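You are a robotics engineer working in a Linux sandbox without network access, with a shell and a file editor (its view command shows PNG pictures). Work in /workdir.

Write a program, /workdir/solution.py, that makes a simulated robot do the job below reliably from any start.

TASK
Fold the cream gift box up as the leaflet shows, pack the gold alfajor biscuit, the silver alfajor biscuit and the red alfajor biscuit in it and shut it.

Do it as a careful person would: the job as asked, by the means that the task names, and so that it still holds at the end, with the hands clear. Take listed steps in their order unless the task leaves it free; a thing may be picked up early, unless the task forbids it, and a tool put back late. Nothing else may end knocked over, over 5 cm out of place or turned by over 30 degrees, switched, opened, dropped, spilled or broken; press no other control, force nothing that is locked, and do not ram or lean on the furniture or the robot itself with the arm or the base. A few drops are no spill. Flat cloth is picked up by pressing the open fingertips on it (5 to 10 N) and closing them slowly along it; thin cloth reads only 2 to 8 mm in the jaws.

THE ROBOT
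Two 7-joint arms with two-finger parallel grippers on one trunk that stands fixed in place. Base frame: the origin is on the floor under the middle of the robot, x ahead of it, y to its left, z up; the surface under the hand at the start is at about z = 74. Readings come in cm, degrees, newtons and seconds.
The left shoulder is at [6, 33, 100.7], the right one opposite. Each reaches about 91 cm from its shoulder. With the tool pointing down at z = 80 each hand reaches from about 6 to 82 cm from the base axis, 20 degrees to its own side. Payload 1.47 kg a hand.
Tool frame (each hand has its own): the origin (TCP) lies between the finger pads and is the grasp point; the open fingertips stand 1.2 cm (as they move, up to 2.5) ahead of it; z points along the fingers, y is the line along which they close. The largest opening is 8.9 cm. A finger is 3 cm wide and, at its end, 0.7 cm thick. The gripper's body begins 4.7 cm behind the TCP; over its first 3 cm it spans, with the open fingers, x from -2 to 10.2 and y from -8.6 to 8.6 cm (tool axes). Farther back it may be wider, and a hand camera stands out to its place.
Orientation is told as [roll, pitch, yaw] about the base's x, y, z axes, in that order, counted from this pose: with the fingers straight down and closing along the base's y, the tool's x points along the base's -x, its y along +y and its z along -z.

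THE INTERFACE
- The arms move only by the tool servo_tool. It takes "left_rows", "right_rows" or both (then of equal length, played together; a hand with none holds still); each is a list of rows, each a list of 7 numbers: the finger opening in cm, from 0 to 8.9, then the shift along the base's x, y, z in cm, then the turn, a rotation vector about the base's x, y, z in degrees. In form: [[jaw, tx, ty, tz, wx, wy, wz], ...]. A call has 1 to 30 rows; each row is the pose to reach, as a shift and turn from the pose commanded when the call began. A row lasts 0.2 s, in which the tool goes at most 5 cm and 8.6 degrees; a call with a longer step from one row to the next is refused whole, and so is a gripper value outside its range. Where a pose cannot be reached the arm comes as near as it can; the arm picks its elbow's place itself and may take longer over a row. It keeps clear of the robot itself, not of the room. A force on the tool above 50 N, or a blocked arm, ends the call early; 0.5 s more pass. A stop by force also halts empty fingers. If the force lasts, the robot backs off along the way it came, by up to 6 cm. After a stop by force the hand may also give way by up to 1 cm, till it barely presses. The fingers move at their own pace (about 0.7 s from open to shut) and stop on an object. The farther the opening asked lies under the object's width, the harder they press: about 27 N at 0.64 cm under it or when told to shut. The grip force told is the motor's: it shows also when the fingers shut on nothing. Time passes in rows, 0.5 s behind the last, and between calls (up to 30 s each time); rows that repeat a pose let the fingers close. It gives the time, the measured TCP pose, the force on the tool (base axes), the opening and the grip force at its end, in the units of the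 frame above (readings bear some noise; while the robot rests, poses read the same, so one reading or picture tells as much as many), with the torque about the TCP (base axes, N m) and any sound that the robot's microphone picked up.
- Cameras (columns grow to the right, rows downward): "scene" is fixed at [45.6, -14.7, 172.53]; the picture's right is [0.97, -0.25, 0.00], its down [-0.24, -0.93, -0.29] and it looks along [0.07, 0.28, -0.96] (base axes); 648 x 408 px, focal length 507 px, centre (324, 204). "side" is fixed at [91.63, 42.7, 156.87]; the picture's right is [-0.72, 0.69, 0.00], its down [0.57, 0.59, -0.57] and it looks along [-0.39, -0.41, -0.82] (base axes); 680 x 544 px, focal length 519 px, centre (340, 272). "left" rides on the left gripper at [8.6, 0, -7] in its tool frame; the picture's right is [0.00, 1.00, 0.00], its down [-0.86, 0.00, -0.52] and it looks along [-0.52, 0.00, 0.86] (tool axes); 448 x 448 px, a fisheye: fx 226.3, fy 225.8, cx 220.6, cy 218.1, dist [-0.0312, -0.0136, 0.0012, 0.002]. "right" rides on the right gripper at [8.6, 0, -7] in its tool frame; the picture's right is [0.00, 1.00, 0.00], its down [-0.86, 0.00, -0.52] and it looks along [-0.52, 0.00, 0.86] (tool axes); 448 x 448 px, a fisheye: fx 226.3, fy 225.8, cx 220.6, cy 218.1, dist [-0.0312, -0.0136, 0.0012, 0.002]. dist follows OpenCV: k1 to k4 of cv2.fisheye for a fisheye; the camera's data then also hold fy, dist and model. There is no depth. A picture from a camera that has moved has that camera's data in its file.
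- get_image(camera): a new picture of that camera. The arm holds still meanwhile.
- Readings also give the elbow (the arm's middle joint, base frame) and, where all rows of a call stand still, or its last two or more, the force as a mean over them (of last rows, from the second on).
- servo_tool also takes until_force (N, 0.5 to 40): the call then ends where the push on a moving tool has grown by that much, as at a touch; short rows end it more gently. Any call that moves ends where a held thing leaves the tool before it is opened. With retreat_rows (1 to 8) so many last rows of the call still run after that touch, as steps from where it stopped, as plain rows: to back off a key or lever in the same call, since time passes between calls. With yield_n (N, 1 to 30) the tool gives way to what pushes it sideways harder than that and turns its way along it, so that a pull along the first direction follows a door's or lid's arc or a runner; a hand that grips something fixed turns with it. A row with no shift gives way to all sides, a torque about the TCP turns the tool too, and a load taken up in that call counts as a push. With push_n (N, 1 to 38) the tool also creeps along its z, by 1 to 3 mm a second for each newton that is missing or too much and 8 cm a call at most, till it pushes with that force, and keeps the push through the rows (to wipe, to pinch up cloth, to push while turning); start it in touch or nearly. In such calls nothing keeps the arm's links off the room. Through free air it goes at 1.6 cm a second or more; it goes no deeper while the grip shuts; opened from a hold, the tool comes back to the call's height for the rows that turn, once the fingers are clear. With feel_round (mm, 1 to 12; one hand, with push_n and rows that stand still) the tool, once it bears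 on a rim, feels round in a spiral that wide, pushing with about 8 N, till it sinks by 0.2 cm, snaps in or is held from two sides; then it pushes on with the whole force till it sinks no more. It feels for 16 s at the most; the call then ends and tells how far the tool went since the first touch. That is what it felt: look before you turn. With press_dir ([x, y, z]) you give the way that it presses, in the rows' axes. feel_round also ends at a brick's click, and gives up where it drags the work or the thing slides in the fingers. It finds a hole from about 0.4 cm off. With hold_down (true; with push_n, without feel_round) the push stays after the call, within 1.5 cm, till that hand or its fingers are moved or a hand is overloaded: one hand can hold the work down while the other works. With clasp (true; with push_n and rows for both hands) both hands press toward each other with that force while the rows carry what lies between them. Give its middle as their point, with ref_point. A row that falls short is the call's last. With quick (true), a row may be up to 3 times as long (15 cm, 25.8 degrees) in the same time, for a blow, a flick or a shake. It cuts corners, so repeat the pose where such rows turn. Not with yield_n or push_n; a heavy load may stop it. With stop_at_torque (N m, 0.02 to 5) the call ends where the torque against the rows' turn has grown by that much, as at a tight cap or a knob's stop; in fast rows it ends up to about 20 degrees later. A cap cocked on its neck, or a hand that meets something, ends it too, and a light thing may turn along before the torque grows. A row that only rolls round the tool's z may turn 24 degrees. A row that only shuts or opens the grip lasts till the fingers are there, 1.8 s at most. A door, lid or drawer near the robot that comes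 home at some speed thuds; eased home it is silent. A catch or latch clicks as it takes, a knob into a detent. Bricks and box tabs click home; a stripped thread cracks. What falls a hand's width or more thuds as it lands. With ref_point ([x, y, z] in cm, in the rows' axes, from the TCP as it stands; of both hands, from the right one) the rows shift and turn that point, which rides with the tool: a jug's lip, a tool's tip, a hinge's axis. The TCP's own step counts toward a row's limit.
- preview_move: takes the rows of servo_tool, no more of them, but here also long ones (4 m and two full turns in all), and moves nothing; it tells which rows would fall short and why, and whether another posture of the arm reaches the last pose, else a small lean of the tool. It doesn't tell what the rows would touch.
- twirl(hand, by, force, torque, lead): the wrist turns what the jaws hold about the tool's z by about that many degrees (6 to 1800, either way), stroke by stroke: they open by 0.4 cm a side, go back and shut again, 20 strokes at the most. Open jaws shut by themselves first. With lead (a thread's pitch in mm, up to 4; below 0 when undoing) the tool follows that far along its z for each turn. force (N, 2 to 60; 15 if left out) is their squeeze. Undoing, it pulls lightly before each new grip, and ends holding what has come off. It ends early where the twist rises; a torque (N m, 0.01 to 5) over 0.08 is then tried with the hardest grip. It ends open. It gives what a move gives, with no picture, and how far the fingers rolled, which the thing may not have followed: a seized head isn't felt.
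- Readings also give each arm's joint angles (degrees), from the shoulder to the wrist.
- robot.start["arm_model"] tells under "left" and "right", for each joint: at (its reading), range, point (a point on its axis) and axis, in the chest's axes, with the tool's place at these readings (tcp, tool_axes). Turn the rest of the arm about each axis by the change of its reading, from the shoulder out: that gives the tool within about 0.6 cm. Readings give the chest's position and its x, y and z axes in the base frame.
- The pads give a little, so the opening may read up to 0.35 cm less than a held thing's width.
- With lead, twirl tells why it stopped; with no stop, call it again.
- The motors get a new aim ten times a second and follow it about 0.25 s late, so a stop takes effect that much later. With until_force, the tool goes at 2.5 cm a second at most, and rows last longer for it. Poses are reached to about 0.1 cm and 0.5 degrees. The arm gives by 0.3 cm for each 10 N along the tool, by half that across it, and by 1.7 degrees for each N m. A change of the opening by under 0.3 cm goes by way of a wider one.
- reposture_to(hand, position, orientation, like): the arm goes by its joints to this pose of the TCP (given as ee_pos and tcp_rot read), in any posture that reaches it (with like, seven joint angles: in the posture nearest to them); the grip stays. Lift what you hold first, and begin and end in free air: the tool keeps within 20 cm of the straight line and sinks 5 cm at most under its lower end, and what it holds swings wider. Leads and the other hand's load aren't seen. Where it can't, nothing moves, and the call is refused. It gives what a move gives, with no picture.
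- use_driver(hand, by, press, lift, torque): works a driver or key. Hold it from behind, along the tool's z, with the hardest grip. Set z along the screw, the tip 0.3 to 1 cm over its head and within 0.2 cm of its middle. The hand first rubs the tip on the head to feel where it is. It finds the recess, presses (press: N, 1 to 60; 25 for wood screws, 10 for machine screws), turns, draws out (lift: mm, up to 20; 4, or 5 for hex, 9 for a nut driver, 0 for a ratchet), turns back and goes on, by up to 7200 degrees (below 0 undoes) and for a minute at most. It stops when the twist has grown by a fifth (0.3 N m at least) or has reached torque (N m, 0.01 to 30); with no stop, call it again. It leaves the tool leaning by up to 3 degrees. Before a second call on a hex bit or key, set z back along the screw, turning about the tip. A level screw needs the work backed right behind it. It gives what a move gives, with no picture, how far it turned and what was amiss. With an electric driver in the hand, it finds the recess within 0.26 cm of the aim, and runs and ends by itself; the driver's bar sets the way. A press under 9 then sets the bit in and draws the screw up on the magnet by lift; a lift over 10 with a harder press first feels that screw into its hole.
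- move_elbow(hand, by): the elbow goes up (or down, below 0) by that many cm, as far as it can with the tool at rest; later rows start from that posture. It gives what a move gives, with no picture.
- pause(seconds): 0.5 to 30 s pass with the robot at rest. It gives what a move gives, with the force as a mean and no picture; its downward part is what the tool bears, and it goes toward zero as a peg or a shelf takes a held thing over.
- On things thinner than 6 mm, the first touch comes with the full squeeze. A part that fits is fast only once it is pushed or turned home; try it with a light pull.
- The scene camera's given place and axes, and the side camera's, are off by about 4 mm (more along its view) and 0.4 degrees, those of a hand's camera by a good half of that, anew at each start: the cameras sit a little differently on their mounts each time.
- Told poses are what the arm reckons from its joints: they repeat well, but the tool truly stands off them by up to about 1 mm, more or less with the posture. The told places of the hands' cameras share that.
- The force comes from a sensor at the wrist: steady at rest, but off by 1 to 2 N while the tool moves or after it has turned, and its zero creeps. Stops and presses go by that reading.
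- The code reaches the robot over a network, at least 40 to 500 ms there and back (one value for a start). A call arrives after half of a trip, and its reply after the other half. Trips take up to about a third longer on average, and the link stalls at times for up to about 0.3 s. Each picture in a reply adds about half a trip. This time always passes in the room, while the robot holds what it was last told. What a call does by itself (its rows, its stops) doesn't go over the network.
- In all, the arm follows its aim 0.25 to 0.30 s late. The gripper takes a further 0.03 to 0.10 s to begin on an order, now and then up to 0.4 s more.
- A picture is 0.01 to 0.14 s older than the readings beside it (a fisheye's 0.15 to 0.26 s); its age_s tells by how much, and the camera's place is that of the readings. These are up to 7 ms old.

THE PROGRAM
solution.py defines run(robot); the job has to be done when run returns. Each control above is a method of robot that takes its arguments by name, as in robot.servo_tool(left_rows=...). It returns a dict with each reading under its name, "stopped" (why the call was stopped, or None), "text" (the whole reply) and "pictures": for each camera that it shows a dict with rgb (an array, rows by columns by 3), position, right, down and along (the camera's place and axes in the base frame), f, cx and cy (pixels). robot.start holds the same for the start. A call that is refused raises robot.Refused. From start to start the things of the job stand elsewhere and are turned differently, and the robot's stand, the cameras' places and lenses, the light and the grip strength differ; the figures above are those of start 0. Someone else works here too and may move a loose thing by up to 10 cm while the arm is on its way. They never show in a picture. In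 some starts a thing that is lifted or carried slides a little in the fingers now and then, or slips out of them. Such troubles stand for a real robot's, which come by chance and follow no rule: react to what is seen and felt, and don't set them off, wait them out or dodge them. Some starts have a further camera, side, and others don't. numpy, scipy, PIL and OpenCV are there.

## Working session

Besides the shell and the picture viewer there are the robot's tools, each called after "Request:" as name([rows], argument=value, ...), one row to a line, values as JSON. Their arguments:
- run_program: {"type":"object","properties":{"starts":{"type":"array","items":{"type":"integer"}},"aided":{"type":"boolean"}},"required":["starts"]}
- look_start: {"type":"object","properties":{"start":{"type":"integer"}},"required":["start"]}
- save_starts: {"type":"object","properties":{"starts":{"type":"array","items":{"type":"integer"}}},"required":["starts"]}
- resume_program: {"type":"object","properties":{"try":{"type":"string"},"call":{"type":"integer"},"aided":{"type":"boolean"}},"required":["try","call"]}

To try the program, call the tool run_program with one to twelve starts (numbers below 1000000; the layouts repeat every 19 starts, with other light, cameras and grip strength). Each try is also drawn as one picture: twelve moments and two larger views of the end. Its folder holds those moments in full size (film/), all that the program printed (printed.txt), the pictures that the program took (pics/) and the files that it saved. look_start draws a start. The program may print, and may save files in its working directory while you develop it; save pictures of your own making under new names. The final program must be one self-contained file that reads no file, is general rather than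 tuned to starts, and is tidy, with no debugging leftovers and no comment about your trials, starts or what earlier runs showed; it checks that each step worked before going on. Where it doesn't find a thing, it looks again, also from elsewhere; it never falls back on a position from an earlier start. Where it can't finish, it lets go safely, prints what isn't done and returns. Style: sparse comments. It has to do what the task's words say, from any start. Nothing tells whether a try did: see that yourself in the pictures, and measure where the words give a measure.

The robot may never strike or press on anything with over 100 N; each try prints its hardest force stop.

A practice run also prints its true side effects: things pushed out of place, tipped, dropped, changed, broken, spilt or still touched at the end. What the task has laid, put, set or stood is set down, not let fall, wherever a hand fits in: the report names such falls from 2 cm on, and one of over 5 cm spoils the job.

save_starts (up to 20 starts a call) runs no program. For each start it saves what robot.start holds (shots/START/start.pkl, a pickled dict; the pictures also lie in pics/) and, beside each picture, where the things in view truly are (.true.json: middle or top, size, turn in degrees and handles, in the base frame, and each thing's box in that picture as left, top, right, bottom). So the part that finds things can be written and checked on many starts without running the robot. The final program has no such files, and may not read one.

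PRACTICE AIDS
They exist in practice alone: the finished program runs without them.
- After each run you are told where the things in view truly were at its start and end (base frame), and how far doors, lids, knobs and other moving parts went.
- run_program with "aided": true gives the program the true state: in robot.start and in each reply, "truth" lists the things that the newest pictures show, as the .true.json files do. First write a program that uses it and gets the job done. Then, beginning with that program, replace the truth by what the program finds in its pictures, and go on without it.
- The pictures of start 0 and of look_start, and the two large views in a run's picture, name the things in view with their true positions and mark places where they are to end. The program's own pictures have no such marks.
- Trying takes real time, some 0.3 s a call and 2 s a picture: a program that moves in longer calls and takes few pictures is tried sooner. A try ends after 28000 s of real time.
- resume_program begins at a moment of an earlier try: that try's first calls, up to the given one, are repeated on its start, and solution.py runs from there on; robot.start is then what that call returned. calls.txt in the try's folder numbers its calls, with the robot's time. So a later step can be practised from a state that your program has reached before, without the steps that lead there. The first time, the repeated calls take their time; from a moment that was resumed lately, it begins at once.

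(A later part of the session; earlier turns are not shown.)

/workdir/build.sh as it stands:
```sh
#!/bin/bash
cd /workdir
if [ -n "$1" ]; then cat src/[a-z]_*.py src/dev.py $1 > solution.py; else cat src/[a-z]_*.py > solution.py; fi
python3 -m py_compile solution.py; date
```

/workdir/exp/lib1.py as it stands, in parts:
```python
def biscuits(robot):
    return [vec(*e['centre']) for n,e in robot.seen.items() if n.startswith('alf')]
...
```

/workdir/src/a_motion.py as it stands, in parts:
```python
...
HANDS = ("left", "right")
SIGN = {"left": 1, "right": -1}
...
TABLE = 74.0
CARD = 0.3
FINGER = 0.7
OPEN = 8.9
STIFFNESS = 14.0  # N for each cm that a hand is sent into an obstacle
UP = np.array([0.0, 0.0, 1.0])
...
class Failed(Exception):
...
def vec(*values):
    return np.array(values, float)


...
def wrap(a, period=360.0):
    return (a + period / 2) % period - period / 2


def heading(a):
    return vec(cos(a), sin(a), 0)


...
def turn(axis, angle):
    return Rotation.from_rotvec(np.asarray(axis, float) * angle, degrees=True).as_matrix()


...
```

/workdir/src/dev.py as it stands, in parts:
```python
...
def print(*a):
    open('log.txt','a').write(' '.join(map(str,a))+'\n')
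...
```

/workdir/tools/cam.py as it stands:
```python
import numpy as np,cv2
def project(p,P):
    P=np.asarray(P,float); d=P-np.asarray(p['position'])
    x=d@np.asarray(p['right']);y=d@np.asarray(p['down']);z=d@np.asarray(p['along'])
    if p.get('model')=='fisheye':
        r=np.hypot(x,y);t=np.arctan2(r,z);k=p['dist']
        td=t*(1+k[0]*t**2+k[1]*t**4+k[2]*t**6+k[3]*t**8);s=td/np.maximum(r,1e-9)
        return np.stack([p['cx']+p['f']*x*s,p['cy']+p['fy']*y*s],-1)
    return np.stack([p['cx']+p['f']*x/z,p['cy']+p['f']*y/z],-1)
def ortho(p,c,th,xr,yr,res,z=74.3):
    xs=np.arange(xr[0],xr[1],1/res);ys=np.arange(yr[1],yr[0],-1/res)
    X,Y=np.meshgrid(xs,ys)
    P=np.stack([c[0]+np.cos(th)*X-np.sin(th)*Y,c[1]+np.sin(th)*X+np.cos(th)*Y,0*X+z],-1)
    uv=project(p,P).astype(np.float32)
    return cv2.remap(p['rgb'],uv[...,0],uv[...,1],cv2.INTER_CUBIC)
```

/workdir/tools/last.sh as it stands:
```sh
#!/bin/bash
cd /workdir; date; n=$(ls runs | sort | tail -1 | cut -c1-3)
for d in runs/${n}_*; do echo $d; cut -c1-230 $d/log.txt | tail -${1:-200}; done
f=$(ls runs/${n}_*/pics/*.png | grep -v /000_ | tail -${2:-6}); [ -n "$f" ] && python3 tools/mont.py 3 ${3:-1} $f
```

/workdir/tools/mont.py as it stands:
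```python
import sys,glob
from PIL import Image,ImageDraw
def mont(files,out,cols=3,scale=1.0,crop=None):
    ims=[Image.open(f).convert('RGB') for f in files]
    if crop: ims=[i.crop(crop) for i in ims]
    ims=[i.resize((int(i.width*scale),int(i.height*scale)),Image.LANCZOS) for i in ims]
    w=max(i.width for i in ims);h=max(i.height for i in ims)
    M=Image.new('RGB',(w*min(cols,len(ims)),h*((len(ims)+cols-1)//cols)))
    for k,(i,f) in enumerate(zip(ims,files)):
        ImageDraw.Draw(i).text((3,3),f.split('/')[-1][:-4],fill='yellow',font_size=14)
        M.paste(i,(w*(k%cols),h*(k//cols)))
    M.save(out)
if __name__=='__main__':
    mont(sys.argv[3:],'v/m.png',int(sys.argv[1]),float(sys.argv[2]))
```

Request:
resume_program(try="027_start0", call=217, aided=true)

```text
start 0: the program ran to its end; ended at 729 s after 31 calls; force stops 0; side effects: none; picture: runs/028_start0/film.png
truly, at the start (base frame, cm): cream gift box middle [57.4, 5.3, 74.1], turned -94.0 degrees; alfajor biscuit middle [76.2, 24.5, 74.9], turned 19.0 degrees; cream gift box inside top [57.5, 5.3, 74.3], turned -94.0 degrees; alfajor biscuit middle [53.8, -16.1, 74.9], turned -102.0 degrees; alfajor biscuit middle [45.9, 28.4, 74.9], turned 66.0 degrees; cream gift box right front ear middle [48.4, -6.3, 74.1], turned to -0.0 degrees (shut 90.0, open 0.0); cream gift box left front ear middle [50.3, 18.2, 74.1], turned to -0.0 degrees (shut 90.0, open 0.0); cream gift box right side middle [56.4, -7.0, 74.1], turned to 0.0 degrees (shut 90.0, open 0.0); cream gift box left side middle [58.3, 17.6, 74.1], turned to 0.0 degrees (shut 90.0, open 0.0); cream gift box wall top middle [47.1, 6.1, 74.1], turned to -0.0 degrees (shut 90.0, open 0.0); cream gift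 box inner wall middle [44.7, 6.3, 74.1], turned to -0.0 degrees (shut 90.0, open 0.0); cream gift box front wall middle [49.6, 5.9, 74.1], turned to -0.0 degrees (shut 90.0, open 0.0); cream gift box right back ear middle [64.1, -7.5, 74.1], turned to 0.0 degrees (shut 90.0, open 0.0); cream gift box left back ear middle [66.1, 17.0, 74.1], turned to 0.0 degrees (shut 90.0, open 0.0); cream gift box back wall middle [65.2, 4.7, 74.1], turned to -0.0 degrees (shut 90.0, open 0.0); cream gift box right lid wing middle [71.8, -7.1, 74.1], turned to 0.0 degrees (shut 90.0, open 0.0)
truly, at the end (base frame, cm): cream gift box middle [56.2, 0.8, 74.1], turned 0.0 degrees; cream gift box inside top [56.2, 0.9, 74.3], turned 0.0 degrees; alfajor biscuit middle [62.0, 0.6, 75.2], turned -12.0 degrees; cream gift box back wall middle [56.3, 6.5, 76.3], turned to 87.3 degrees (shut 90.0, open 0.0); cream gift box wall top middle [56.2, -4.6, 78.4], turned to 91.6 degrees (shut 90.0, open 0.0); cream gift box front wall middle [56.2, -4.9, 76.3], turned to 89.3 degrees (shut 90.0, open 0.0); cream gift box inner wall middle [56.2, -4.2, 76.3], turned to 87.4 degrees (shut 90.0, open 0.0); cream gift box lid flap middle [56.2, -3.8, 76.1], turned to 83.1 degrees (shut 90.0, open 0.0); cream gift box lid middle [56.2, 1.5, 78.1], turned to 96.4 degrees (shut 90.0, open 0.0); cream gift box right back ear middle [64.0, 6.1, 76.3], turned to 89.3 degrees (shut 90.0, open 0.0); cream gift box left side middle [46.1, 0.8, 76.3], turned to 89.9 degrees (shut 90.0, open 0.0); cream gift box right front ear middle [63.6, -4.6, 76.3], turned to 89.5 degrees (shut 90.0, open 0.0); cream gift box right lid wing middle [65.8, 1.3, 76.6], turned to 93.2 degrees (shut 90.0, open 0.0); cream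 gift box right side middle [66.4, 0.7, 76.3], turned to 89.9 degrees (shut 90.0, open 0.0)
truly, parts that move: cream gift box right front ear turns from 90 (shut) to 0 (open) degrees: -0 at the start, -0 to 90 on the way, 89.5 at the end; cream gift box left front ear turns from 90 (shut) to 0 (open) degrees: -0 at the start, -0 to -0 on the way, -0 at the end; cream gift box right side turns from 90 (shut) to 0 (open) degrees: 0 at the start, 0 to 89.9 on the way, 89.9 at the end; cream gift box left side turns from 90 (shut) to 0 (open) degrees: 0 at the start, 0 to 89.9 on the way, 89.9 at the end; cream gift box wall top turns from 90 (shut) to 0 (open) degrees: -0 at the start, -0 to 93.7 on the way, 91.6 at the end; cream gift box inner wall turns from 90 (shut) to 0 (open) degrees: -0 at the start, -0 to 87.5 on the way, 87.4 at the end; cream gift box front wall turns from 90 (shut) to 0 (open) degrees: -0 at the start, -0 to 90.6 on the way, 89.3 at the end; cream gift box right back ear turns from 90 (shut) to 0 (open) degrees: 0 at the start, 0 to 90.1 on the way, 89.3 at the end
```

```bash
cd /workdir && tools/last.sh 38 6 .75 | grep -v '^=='
```

```text
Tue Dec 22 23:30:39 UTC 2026
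runs/028_start0
1 627s __init__ Fl(1 1 0) Fr(-1 -0 -1) box[56.1, 1.4, 74.1] 90/0 BW=41 FW=89 IW=88 LBE=87 LLW=93 LS=90 LF=53 RBE=85 RLW=95 WT=92
2 631s shut L(56.2 21.2 6.89 w0.0) R(56.2 -3.2 5.90 w0.0) Fr(-2 0 -1) RFE=90 RS=89
3 633s shut R(56.3 -3.0 4.93 w0.0) Fr(-8 -2 15) FW=90
4 634s press R(56.3 -3.1 4.93 w0.0) Fr(-5 -1 12)
5 638s shut L(56.1 7.8 12.76 w0.0) Fl(0 2 0) Fr(-5 -1 12) box[56.2, 1.4, 74.2] 90/0 BW=86 L=6
6 642s shut L(56.1 3.1 8.18 w0.0) Fl(1 1 4) Fr(-5 -1 12) box[56.2, 1.4, 74.1] 90/0 BW=91 FW=89 LBE=90 L=49 RBE=90
7 647s wait Fl(1 1 3) Fr(-4 -1 12) FW=90
8 651s shut Fl(0 1 2) R(56.2 -1.9 12.60 w3.0) Fr(-2 0 -1) FW=89 LS=90 L=48
10 654s shut R(56.2 -1.9 10.61 w3.0) Fr(-2 -0 1) L=51 LF=69 RFE=90
11 658s shut L(56.2 7.9 3.44 w0.0) Fl(1 1 1) Fr(-2 -0 0) BW=90 L=52
13 662s shut Fl(0 3 2) R(56.2 -1.4 8.07 w3.2) Fr(-2 -3 1) box[56.2, 1.5, 74.1] 90/0 L=60 LF=92
14 664s settle L(56.1 7.9 3.51 w0.0) Fl(0 4 2) R(56.2 -1.3 8.08 w3.2) Fr(-1 -4 1) BW=89 LF=94
15 665s settle L(56.1 7.9 3.52 w0.0) Fl(0 5 2) R(56.2 -1.2 8.09 w3.2) Fr(0 -4 1) BW=90 LF=96
17 669s shut Fl(0 4 1) R(56.0 -1.8 5.88 w3.2) Fr(-3 -4 3) box[56.1, 1.4, 74.1] 90/0 IW=87 L=73 LF=101
18 672s shut L(56.2 7.8 3.51 w0.0) R(56.1 -3.3 5.89 w5.2) Fr(-1 0 -0) box[56.2, 0.7, 74.1] 90/0 BW=86 LBE=89 L=80 LF=92 RBE=89 RLW=94
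20 675s shut R(56.2 -3.4 4.70 w5.2) Fr(-2 -1 1) LLW=92 L=86 LF=91
21 676s shut Fl(1 1 1) R(56.1 -3.5 3.85 w5.2) Fr(-1 -1 1) BW=87 L=92 LF=87 RLW=93
22 678s shut Fl(1 1 0) R(56.2 -3.4 3.25 w5.2) Fr(-4 -1 4) L=96 LF=83
23 685s wait Fr(-3 -1 4)
25 689s shut R(56.2 -3.5 8.97 w5.2) Fr(-2 0 -1) box[56.2, 0.8, 74.1] 90/0
26 691s shut L(56.1 10.8 3.47 w0.0) Fr(-2 0 -1)
27 695s shut L(50.1 24.0 17.46 w3.0) R(50.0 -24.0 17.42 w3.0) Fr(-1 -0 -1) LS=90
28 706s wait Fl(1 1 0) Fr(-1 -0 -1)
29 727s wait Fr(-1 -0 -1)
```

View /workdir/v/m.png

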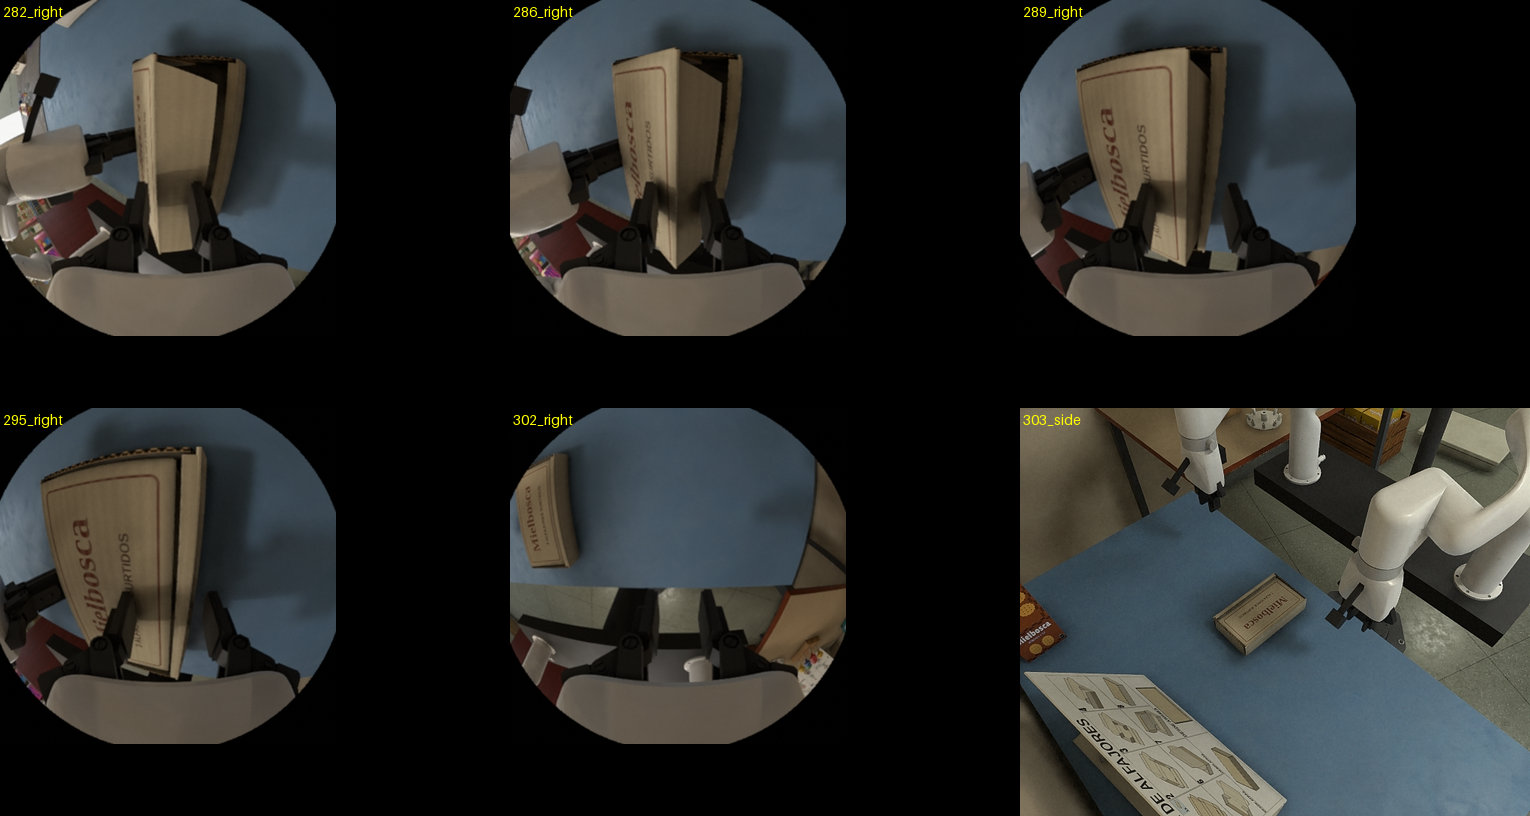

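```bash
cd /workdir
python3 - <<'E'
import pickle,json,cv2,numpy as np,sys,glob
sys.path.insert(0,'tools')
from cam import *
rows=[]
for s in range(19):
    st=pickle.load(open(f'shots/{s}/start.pkl','rb'))
    B={tuple(t['centre']) for f in glob.glob(f'shots/{s}/pics/*.true.json') for t in json.load(open(f))['things'] if t['name'].startswith('alf')}
    B=sorted(B,key=lambda b:b[1]); col=[]
    for b in (B+B)[:3]:
        for cam in ('scene','left' if b[1]>5 else 'right'):
            col.append(ortho(st['pictures'][cam],b,0,(-4.5,4.5),(-4.5,4.5),9,75.8)[:81,:81])
    rows.append(np.vstack(col))
cv2.imwrite('v/m.png',np.hstack(rows)[...,::-1])
print(st['pictures']['left'].keys(),st['pictures']['scene'].keys())
E
```

```text
dict_keys(['position', 'right', 'down', 'along', 'f', 'cx', 'cy', 'fy', 'dist', 'model', 'age_s', 'rgb']) dict_keys(['position', 'right', 'down', 'along', 'f', 'cx', 'cy', 'age_s', 'rgb'])
```

View /workdir/v/m.png

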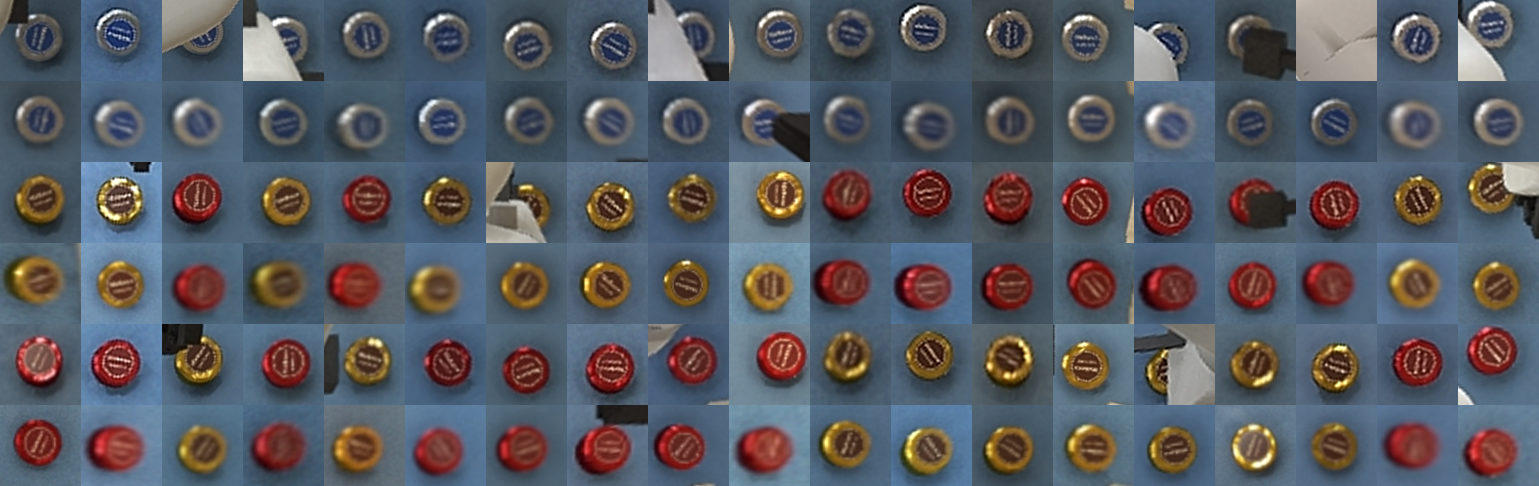

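```bash
cd /workdir && cat > tools/shots.py <<'E'
import pickle,json,glob,numpy as np
def load(s):
    st=pickle.load(open(f'shots/{s}/start.pkl','rb'))
    T=[t for f in glob.glob(f'shots/{s}/pics/*.true.json') for t in json.load(open(f))['things']]
    B=sorted({tuple(t['centre']) for t in T if t['name'].startswith('alf')},key=lambda b:b[1])
    b=[t for t in T if t['name']=='cream gift box'][0]
    return st,(b['centre'][0],b['centre'][1],b['yaw']+90),B
E
python3 - <<'E'
import cv2,numpy as np,sys
sys.path.insert(0,'tools')
from cam import *; from shots import load
W=lambda a:(a[...,0]-a[...,2])/(a[...,0]+a[...,2]+10)
acc=[];ims=[]
for s in range(19):
    st,(x,y,th),B=load(s); t=''
    for cam in ('scene','left','right'):
        p=st['pictures'][cam]; w=W(cv2.GaussianBlur(p['rgb'].astype(np.float32),(0,0),1))
        c=W(ortho(p,(x,y),np.radians(th),(-12,20),(-9,9),2).astype(float))
        t+=' | %3.0f %3.0f'%(100*np.median(w[w<-.08]),100*np.median(c))
        if cam=='left' and s in(1,4,9,13): ims.append(np.hstack([p['rgb'][...,::-1],cv2.applyColorMap(np.clip(128+w*400,0,255).astype(np.uint8),cv2.COLORMAP_JET)]))
    print(s,t,end='\n' if s%2 else '    ')
cv2.imwrite('v/m.png',cv2.resize(np.vstack([np.hstack(ims[:2]),np.hstack(ims[2:])]),None,fx=.7,fy=.7,interpolation=cv2.INTER_AREA))
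E
```

```text
0  | -18  15 | -17  17 | -16  18    1  | -27   8 | -21  15 | -24  11
2  | -21  12 | -22  12 | -20  12    3  | -20  12 | -23  10 | -24   8
4  | -20  13 | -10  24 | -18  14    5  | -25   8 | -24   9 | -26   6
6  | -17  17 | -17  17 | -20  14    7  | -18  15 | -17  17 | -19  14
8  | -24  10 | -21  12 | -22  10    9  | -14  18 | -18  14 | -18  13
10  | -19  15 | -22  12 | -21  12    11  | -18  16 | -27   6 | -20  13
12  | -10  22 | -17  17 | -14  19    13  | -16  16 | -17  16 | -14  18
14  | -23  10 | -24  10 | -20  12    15  | -14  21 | -19  17 | -17  18
16  | -18  14 | -21  13 | -23  10    17  | -19  13 | -23  10 | -18  14
18  | -21  12 | -19  14 | -18  14    
```

View /workdir/v/m.png

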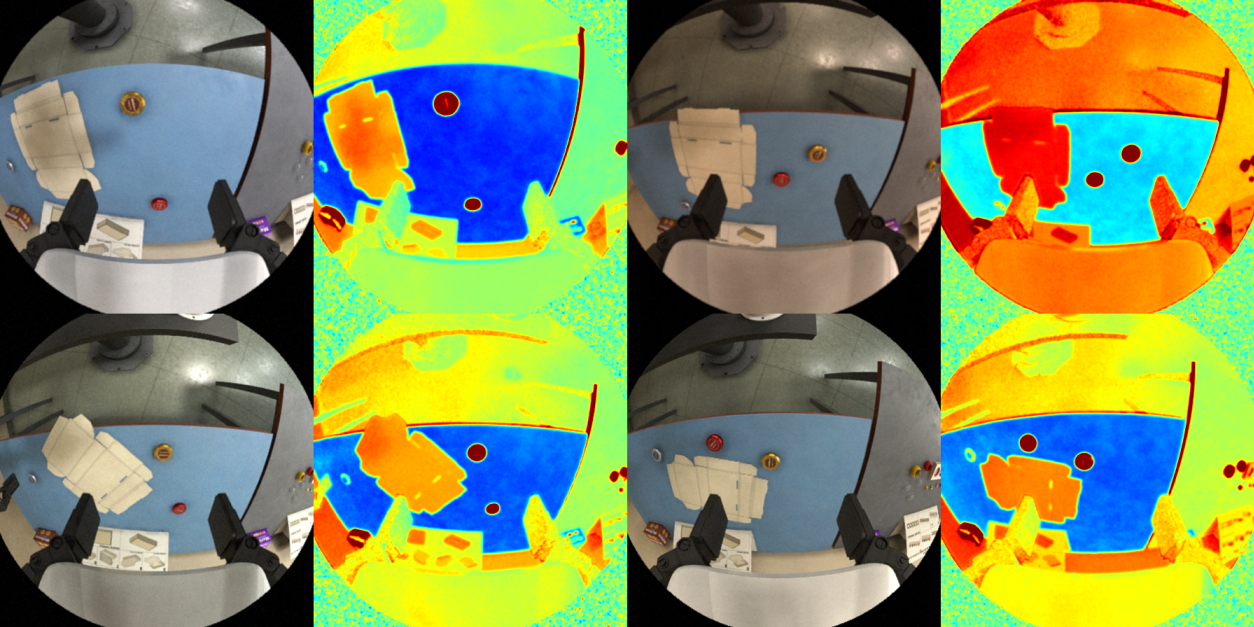

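```bash
cd /workdir && cat > src/b_box.py <<'E'


def mirrored(half):
    return half + [(x, -y) for x, y in reversed(half)]


def blank():
    """Each panel of the flat blank: its parent, a point on its crease, its way outward and its outline."""
    panels = {
        "base": (None, (BACK, 0), 180, mirrored([(-BACK, SIDE), (BACK, SIDE)])),
        "front wall": ("base", (-BACK, 0), 180, mirrored([(-9.95, SIDE), (-BACK, SIDE)])),
        "wall top": ("front wall", (-9.95, 0), 180, mirrored([(-10.64, 9.7), (-9.95, 9.7)])),
        "inner wall": ("wall top", (-10.64, 0), 180, mirrored([(-14.8, 9.7), (-10.64, 9.7)])),
        "back wall": ("base", (BACK, 0), 0, mirrored([(BACK, SIDE), (9.95, SIDE)])),
        "lid": ("back wall", (9.95, 0), 0, mirrored([(9.95, 9.7), (20.25, 9.7)])),
        "flap": ("lid", (20.25, 0), 0, mirrored([(20.25, 9.25), (23.7, 8.15)])),
    }
    for side, s in SIGN.items():
        for name, parent, (x, y), outward, outline in (
                ("side", "base", (0, SIDE), 90, [(-5.3, SIDE), (-5.3, 14.5), (5.3, 14.5), (5.3, SIDE)]),
                ("front ear", side + " side", (-5.3, 12), 180,
                 [(-10.9, 10.4), (-10.9, 13.2), (-9.0, 14.3), (-5.3, 14.3), (-5.3, 10.4)]),
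                ("back ear", side + " side", (5.3, 12), 0,
                 [(5.3, 10.4), (5.3, 14.3), (8.5, 14.3), (10.35, 13.2), (10.35, 10.4)]),
                ("wing", "lid", (16.2, 9.7), 90,
                 [(10.5, 9.7), (11.4, 11.5), (12.7, 12.7), (14.3, 13.25), (18.2, 13.25), (19.5, 9.7)])):
            panels[side + " " + name] = (parent, (x, y * s), outward * s, [(u, v * s) for u, v in outline])
    return panels


def dotted(outline):
    corners = np.array(outline, float)
    return np.vstack([np.linspace(a, b, int(np.linalg.norm(b - a) / 0.7) + 1, endpoint=False)
                      for a, b in zip(corners, np.roll(corners, -1, 0))])


PANELS = blank()
RIMS = {name: np.stack([np.insert(dotted(p[3]), 2, z, 1) for z in (0, CARD / 2, CARD)]) for name, p in PANELS.items()}
PLACE = ("x", "y", "angle")


class Box(dict):
    """Where the box lies and how far each crease is folded. Its own x runs from the base to the lid.

    "tipped" is a fold of the back wall that has left the lid on the table and raised the tray instead.
    """

    def __missing__(self, name):
        return 0.0

    def changed(self, names, values):
        return Box({**self, **dict(zip(names, values))})

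    def point(self, x, y, z=0.0):
        return vec(self["x"], self["y"], TABLE) + turn(UP, self["angle"]) @ vec(x, y, z)

    def rims(self):
        """Each panel's outline in the robot's frame, at its two faces and between them."""
        frames, rims = {None: (turn(UP, self["angle"]), self.point(0, 0))}, []
        for name, (parent, pivot, outward, _) in PANELS.items():
            rot, shift = frames[parent]
            angle = self[name] + self["tipped"] * (name in ("base", "back wall"))
            if angle:
                fold, pivot = turn(heading(outward - 90), angle), vec(*pivot, CARD / 2)
                rot, shift = rot @ fold, shift + rot @ (pivot - fold @ pivot)
            frames[name] = rot, shift
            rims.append(RIMS[name] @ rot.T + shift)
        return rims
E
cat > src/c_vision.py <<'E'


def warmth(rgb):
    return (rgb[..., 0] - rgb[..., 2]) / (rgb[..., 0] + rgb[..., 2] + 10)


def tone(rgb):
    """0 on the blue table and 1 on the card, in a colour-balanced picture."""
    return (warmth(rgb) + 0.19) / 0.33


def sample(image, pixels):
    pixels = np.float32(pixels)
    return cv2.remap(image, pixels[..., 0], pixels[..., 1], cv2.INTER_LINEAR)


def grid(low, high, cell, height):
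    x, y = np.meshgrid(np.arange(low[0], high[0], cell), np.arange(low[1], high[1], cell), indexing="ij")
    return np.stack([x, y, np.full_like(x, TABLE + height)], -1)


def paint(shape, outlines):
    mask = np.zeros(shape, np.uint8)
    for outline in outlines:
        cv2.fillPoly(mask, [np.int32(np.clip(outline, -5000, 5000) * 16)], 1, shift=4)
    return mask


class View:
    """One picture from a hand's camera, with the gripper masked out."""

    def __init__(self, picture, jaw, camera):
        self.lens, self.camera = picture, camera
        self.position = vec(*picture["position"])
        self.axes = np.array([picture[k] for k in ("right", "down", "along")], float)
        rgb = cv2.GaussianBlur(np.float32(picture["rgb"]), (0, 0), 0.8)
        centre = vec(picture["cx"], picture["cy"])
        gripper = vec((18 + 11 * jaw, 14), (48 + 12 * jaw, 80), (160 + 6 * jaw, 118), (250, 250))
        hidden = paint(rgb.shape[:2], [centre + np.vstack([gripper, gripper[::-1] * (-1, 1)]) * picture["f"] / 226])
        rows, columns = np.indices(rgb.shape[:2])
        self.valid = np.float32((np.hypot(columns - centre[0], rows - centre[1]) < picture["f"]) & (hidden == 0))
        if camera.gains is None:
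            lit = rgb[(self.valid > 0) & (rgb.sum(2) > 120)]
            table = np.median(lit[warmth(lit) < np.percentile(warmth(lit), 10) + 0.07], 0)
            camera.gains = vec(0.67, 0.85, 1.0) / table * table[1] / 0.85
        self.rgb = np.float32(rgb * camera.gains)
        self.tone = tone(self.rgb)
        self.card = np.clip(4 * (self.tone - 0.6), -1, 1) * self.valid

    def project(self, points, error=None):
        error = self.camera.error if error is None else error
        local = (points - self.position) @ (turn(error[3:], 1) @ self.axes).T - error[:3]
        radius = np.hypot(local[..., 0], local[..., 1]) + 1e-9
        angle = np.arctan2(radius, local[..., 2])
        bent = angle * (1 + sum(k * np.minimum(angle, 1.3) ** (2 * i + 2) for i, k in enumerate(self.lens["dist"])))
        return (local[..., :2] * (bent / radius)[..., None] * vec(self.lens["f"], self.lens["fy"])
                + vec(self.lens["cx"], self.lens["cy"]))

    def outlines(self, rims):
        return np.split(self.project(np.hstack(rims)), np.cumsum([r.shape[1] for r in rims])[:-1], 1)

    def keep_to(self, border):
        """Only what hides the table can be told to be card."""
        self.card *= paint(self.card.shape, [self.project(border)])

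    def overlap(self, rims):
        mask = paint(self.card.shape, [layer for outline in self.outlines(rims) for layer in outline[::2]])
        return float(self.card[mask > 0].sum())

    def edges(self, rims, reach):
        """Pairs points on the model's silhouette with the nearest step from card to table in the picture."""
        outlines = self.outlines(rims)
        mask = paint(np.multiply(self.card.shape, 4), [layer * 4 for outline in outlines for layer in outline])
        mask = cv2.morphologyEx(mask, cv2.MORPH_CLOSE, np.ones((7, 7), np.uint8))
        pixels = np.hstack(outlines).reshape(-1, 2)
        normals = np.hstack([np.roll(o, 1, 1) - np.roll(o, -1, 1) for o in outlines]).reshape(-1, 2)[:, ::-1] * (1, -1)
        normals /= np.linalg.norm(normals, axis=1, keepdims=True) + 1e-9
        ahead, behind = sample(mask, 4 * (pixels + vec(0.6, -0.6)[:, None, None] * normals)).astype(int)
        index = np.flatnonzero(ahead != behind)
        if len(index) == 0:
            return index, pixels[index], normals[index], np.zeros(0), 0
        pixels, normals = pixels[index], (normals * (behind - ahead)[:, None])[index]
        steps = np.arange(-reach - 3, reach + 3.1, 0.25)
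        lines = pixels[:, None] + steps[:, None] * normals[:, None]
        tones, valid = np.minimum(sample(self.tone, lines), 1.1), sample(self.valid, lines) > 0.99
        level = ndimage.gaussian_filter1d(sample(self.rgb[..., 0] - 0.95 * self.rgb[..., 2], lines), 2, axis=1)
        step = ((tones[:, :-24] > 0.7) & (tones[:, 24:] < 0.5) & valid[:, :-24] & valid[:, 24:]
                & (level[:, 11:-13] > 0) & (level[:, 13:-11] <= 0))
        nearest = np.argmin(np.where(step, abs(steps[12:-12]), 99), 1)
        found, offsets = step.any(1), steps[12:-12][nearest]
        expected = int((abs(sample(self.card, lines[:, -4:])).min(1) > 0).sum())
        return index[found], (pixels + offsets[:, None] * normals)[found], normals[found], offsets[found], expected


class Camera:
    """What is learnt about a camera: its colour cast and how it sits on its mount (cm and degrees)."""

    def __init__(self):
        self.gains, self.error = None, np.zeros(6)


def search(box, views, names):
    """Shifts and folds the model, in ever finer steps, until it covers the card in the views best."""
    def score(b):
        rims = b.rims()
        return sum(v.overlap(rims) for v in views) - 0.5 * sum(abs(b[n] - box[n]) for n in names)

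    best, top = box, score(box)
    for size in (3, 1.5, 0.7, 0.3):
        for _ in range(8):
            before = top
            for name in names:
                for way in (size, -size):
                    other = best.changed([name], [best[name] + way * {"x": 1, "y": 1, "angle": 3}.get(name, 8)])
                    value = score(other) if name in PLACE or -5 <= other[name] <= 125 else top
                    if value > top:
                        best, top = other, value
            if top == before:
                break
    return best


def refine(box, views, names, cameras=()):
    """Fits the model's edges, and the mounts of the given cameras. Also returns the share of edges that agree."""
    first = np.array([box[n] for n in names] + [0.0] * 6 * len(cameras))
    spread = np.array([3.0 if n in PLACE else 10.0 for n in names] + [0.22] * 6 * len(cameras))
    for reach in (8, 4, 3):
        matches = [v.edges(box.rims(), reach) for v in views]

        def residuals(values):
            points = np.hstack(box.changed(names, values).rims()).reshape(-1, 3)
            errors = dict(zip(cameras, values[len(names):].reshape(-1, 6)))
            gaps = np.hstack([((v.project(points[index], errors.get(v.camera)) - seen) * normals).sum(1)
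                              for v, (index, seen, normals, _, _) in zip(views, matches)])
            return np.hstack([0.5 * np.sign(gaps) * np.sqrt(np.log1p(gaps ** 2)), (values - first) / spread])

        values = optimize.least_squares(residuals, np.hstack([[box[n] for n in names], *(c.error for c in cameras)]),
                                        x_scale=spread, max_nfev=12).x
        box = box.changed(names, values)
        for camera, error in zip(cameras, values[len(names):].reshape(-1, 6)):
            camera.error = error
    matches = [v.edges(box.rims(), 3) for v in views]
    return box, sum((abs(m[3]) < 2).sum() for m in matches) / max(150, sum(m[4] for m in matches))


def ring(cell, inner, outer, sector=None):
    n = int(outer / cell) + 1
    x, y = np.mgrid[-n:n + 1, -n:n + 1] * cell
    kernel = np.clip(np.minimum(outer - np.hypot(x, y), np.hypot(x, y) - inner) / cell + 0.5, 0, 1)
    if sector is not None:
        kernel *= abs(wrap(np.degrees(np.arctan2(y, x)) - sector)) < 35
    return np.float32(kernel / kernel.sum())


def biscuit_score(view, colour, points, cell):
    """How much each point looks like the middle of the biscuit in foil of that colour; 1 at best."""
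    def mean(image, *band):
        return cv2.filter2D(np.float32(image), -1, ring(cell, *band))

    def all_round(image, *band):
        sectors = np.sort([mean(image, *band, a) for a in range(0, 360, 45)], 0)
        return (sectors[0] + sectors.mean(0)) / 2

    pixels = view.project(points)
    rgb = sample(view.rgb, pixels)
    r, g, b = np.moveaxis(rgb, -1, 0)
    if colour == "silver":
        foil = np.clip((tone(rgb) - 0.25) / 0.25, 0, 1)
        score = 2 * all_round(foil, 1.9, 2.4) - 1 - mean(foil, -1, 1.5)
    else:
        foil = np.clip((tone(rgb) - 1.35) / 0.4, 0, 1)
        yellow = np.clip(((g - b) / (abs(r - b) + 5) - 0.25) / 0.2, 0, 1)
        score = all_round(foil * (yellow if colour == "gold" else 1 - yellow), 1.7, 2.6) - mean(foil, 2.7, 3.6)
    return score * (mean(sample(view.valid, pixels), -1, 3.0) > 0.98)


class Table:
    """A map of the table top from above: where it ends, and what stands on it."""

    CELL = 0.5

    def __init__(self, views):
        self.points = grid((15, -70), (115, 70), self.CELL, CARD / 2)
        self.blue = np.zeros(self.points.shape[:2], bool)
        for view in views:
            pixels = view.project(self.points)
            self.blue |= (sample(view.tone, pixels) < 0.35) & (sample(view.valid, pixels) > 0.99)
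        labels, count = ndimage.label(ndimage.binary_opening(self.blue, iterations=3))
        sizes = np.bincount(labels.ravel()) * (np.arange(count + 1) > 0)
        if sizes.max() * self.CELL ** 2 < 500:
            raise Failed("the table is not in sight")
        cells = np.argwhere(sizes[labels] > 0.25 * sizes.max())
        hull = cv2.convexHull(np.int32(cells))[:, 0]
        self.top = paint(self.blue.shape, [hull[:, ::-1]]) > 0
        self.border = np.insert(dotted(self.points[hull[:, 0], hull[:, 1], :2]), 2, TABLE, 1)
        self.edge = self.points[..., 0][self.top & (abs(self.points[..., 1]) < 10)].min()
        self.inset = ndimage.distance_transform_edt(self.top) * self.CELL
        self.room = np.full(self.blue.shape, 99.0)

    def cells(self, points):
        return (np.asarray(points)[..., :2] - self.points[0, 0, :2]) / self.CELL

    def at(self, field, points):
        return ndimage.map_coordinates(field, np.moveaxis(np.atleast_2d(self.cells(points)), -1, 0), order=1,
                                       mode="nearest")

    def distance_to(self, box):
        covered = paint(self.blue.shape, [self.cells(rim[1])[:, ::-1] for rim in box.rims()])
        return ndimage.distance_transform_edt(covered == 0) * self.CELL

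    def find_blank(self):
        evidence = np.float32(np.where(self.blue, -1, 1) * self.top)
        best = (-np.inf, None)
        for angle in range(-180, 180, 4):
            shape = paint((121, 121), [rim[1, :, 1::-1] / self.CELL + 60 for rim in Box(angle=angle).rims()])
            template = 3.0 * shape - 2.0 * ndimage.binary_dilation(shape, iterations=3)
            score = cv2.filter2D(evidence, -1, np.float32(template), borderType=cv2.BORDER_CONSTANT)
            if score.max() > best[0]:
                x, y, _ = self.points.reshape(-1, 3)[score.argmax()]
                best = (score.max(), Box(x=x, y=y, angle=angle))
        return best[1]

    def mark_obstacles(self, box, biscuits):
        other = ~self.blue & (self.top | (self.points[..., 0] > self.edge + 10)) & (self.distance_to(box) > 1)
        for place in biscuits:
            other &= np.linalg.norm((self.points - place)[..., :2], axis=-1) > RADIUS + 1.2
        self.room = ndimage.distance_transform_edt(~ndimage.binary_opening(other, iterations=3)) * self.CELL
E
python3 - <<'E'
s=open('/workdir/src/a_motion.py').read()
s=s.replace("FINGER = 0.7\n","BACK = 5.65  # from the middle of the box's base to its front and back creases\nSIDE = 10.15\nRADIUS = 2.65  # of a biscuit\nCOLOURS = (\"gold\", \"silver\", \"red\")\nFINGER = 0.7\n")
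open('/workdir/src/a_motion.py','w').write(s)
E
./build.sh; cat > tools/t1.py <<'E'
import sys,time; sys.path[:0]=['.','tools']
from solution import *; from shots import load
np.set_printoptions(precision=2,suppress=True,linewidth=200)
ims=[]
for s in range(19):
    st,T,B=load(s); t0=time.time()
    V=[View(st['pictures'][h],8.9,Camera()) for h in HANDS]
    tb=Table(V); [v.keep_to(tb.border) for v in V]
    b=tb.find_blank(); b=search(b,V,PLACE); b,q=refine(b,V,PLACE)
    pts=grid((30,-55),(100,55),1/3,1.4); t=''; F=[]
    for c in COLOURS:
        sc=np.max([biscuit_score(v,c,pts,1/3) for v in V],0)*(tb.at(tb.inset,pts)>1); p=pts.reshape(-1,3)[sc.argmax()]; F.append(p)
        sc2=sc*(np.linalg.norm(pts-p,axis=-1)>4)
        t+=' %s %.2f/%.2f e%.1f'%(c[0],sc.max(),sc2.max(),min(np.hypot(*(p[:2]-x[:2])) for x in B))
    tb.mark_obstacles(b,F)
    print(s,'edge',tb.edge,vec(b['x']-T[0],b['y']-T[1],wrap(b['angle']-T[2])),'q%.2f'%q,t,'%.0fs'%(time.time()-t0))
    im=np.dstack([tb.blue*200,tb.top*80+(tb.distance_to(b)==0)*150,(tb.room==0)*200]).astype(np.uint8); ims.append(im[::-1,::-1])
ims.append(0*im)
cv2.imwrite('v/m.png',cv2.resize(np.vstack([np.hstack(ims[i:i+5]) for i in range(0,20,5)]),None,fx=.75,fy=.75,interpolation=cv2.INTER_AREA))
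E
python3 tools/t1.py
```

```text
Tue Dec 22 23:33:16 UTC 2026
0 edge 38.5 [-0.21  0.26 -0.27] q0.95  g 0.00/0.00 e24.7 s 0.98/0.00 e0.2 r 0.81/0.00 e0.4 1s
1 edge 38.5 [-0.27 -0.3   0.04] q0.97  g 0.66/0.00 e0.4 s 0.00/0.00 e23.8 r 0.54/0.01 e0.9 1s
2 edge 33.5 [-0.19 -0.3  -0.16] q0.89  g 0.76/0.07 e0.3 s 0.00/0.00 e28.9 r 0.62/0.00 e1.5 1s
3 edge 43.5 [-0.18 -0.04  0.13] q0.93  g 0.57/0.00 e1.1 s 0.97/0.30 e0.4 r 0.51/0.03 e1.1 1s
4 edge 48.5 [-0.18 -0.18 -0.99] q0.86  g 0.74/0.00 e0.6 s 0.06/0.00 e37.7 r 0.69/0.01 e0.6 1s
5 edge 38.5 [-0.34 -0.1  -0.27] q0.93  g 0.61/0.00 e1.0 s 0.11/0.04 e32.0 r 0.70/0.00 e0.7 1s
6 edge 44.0 [-0.11 -0.12 -0.47] q0.95  g 0.72/0.00 e0.2 s 0.96/0.00 e0.5 r 0.70/0.00 e0.1 1s
7 edge 39.0 [0.1  0.03 0.26] q0.96  g 0.87/0.00 e0.2 s 0.00/0.00 e30.5 r 0.60/0.02 e0.6 1s
8 edge 33.5 [-0.18 -0.28  0.26] q0.92  g 0.75/0.00 e0.3 s 0.94/0.00 e0.2 r 0.66/0.00 e1.1 1s
9 edge 43.5 [-0.06 -0.39 -0.71] q0.96  g 0.79/0.00 e0.4 s 0.00/0.00 e26.1 r 0.58/0.00 e1.4 1s
10 edge 38.5 [-0.39  0.05 -0.2 ] q0.91  g 0.54/0.00 e1.1 s 0.85/0.00 e0.3 r 0.02/0.01 e27.2 1s
11 edge 43.5 [-0.17 -0.39 -0.37] q0.90  g 0.62/0.00 e1.3 s 0.00/0.00 e36.5 r 0.02/0.01 e24.6 1s
12 edge 38.5 [-0.12 -0.14  0.14] q0.73  g 0.87/0.00 e0.4 s 0.24/0.10 e1.3 r 0.69/0.04 e0.1 1s
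13 edge 38.5 [-0.12 -0.03 -0.63] q0.72  g 0.70/0.00 e0.5 s 0.93/0.00 e0.4 r 0.76/0.00 e0.3 1s
14 edge 43.5 [-0.11 -0.65 -0.94] q0.94  g 0.75/0.00 e0.6 s 0.21/0.00 e30.3 r 0.15/0.00 e2.0 1s
15 edge 33.0 [-0.48 -0.4   0.1 ] q0.90  g 0.45/0.07 e1.7 s 0.88/0.00 e0.5 r 0.75/0.01 e0.3 1s
16 edge 33.5 [-0.28 -0.09 -0.47] q0.93  g 0.70/0.08 e0.7 s 0.95/0.00 e0.3 r 0.54/0.00 e0.9 1s
17 edge 43.5 [-0.33 -0.25  0.56] q0.93  g 0.73/0.00 e0.1 s 0.00/0.00 e34.4 r 0.00/0.00 e23.1 1s
18 edge 39.0 [-0.13 -0.09 -0.41] q0.87  g 0.68/0.00 e0.2 s 0.00/0.00 e20.5 r 0.65/0.00 e0.6 1s
```

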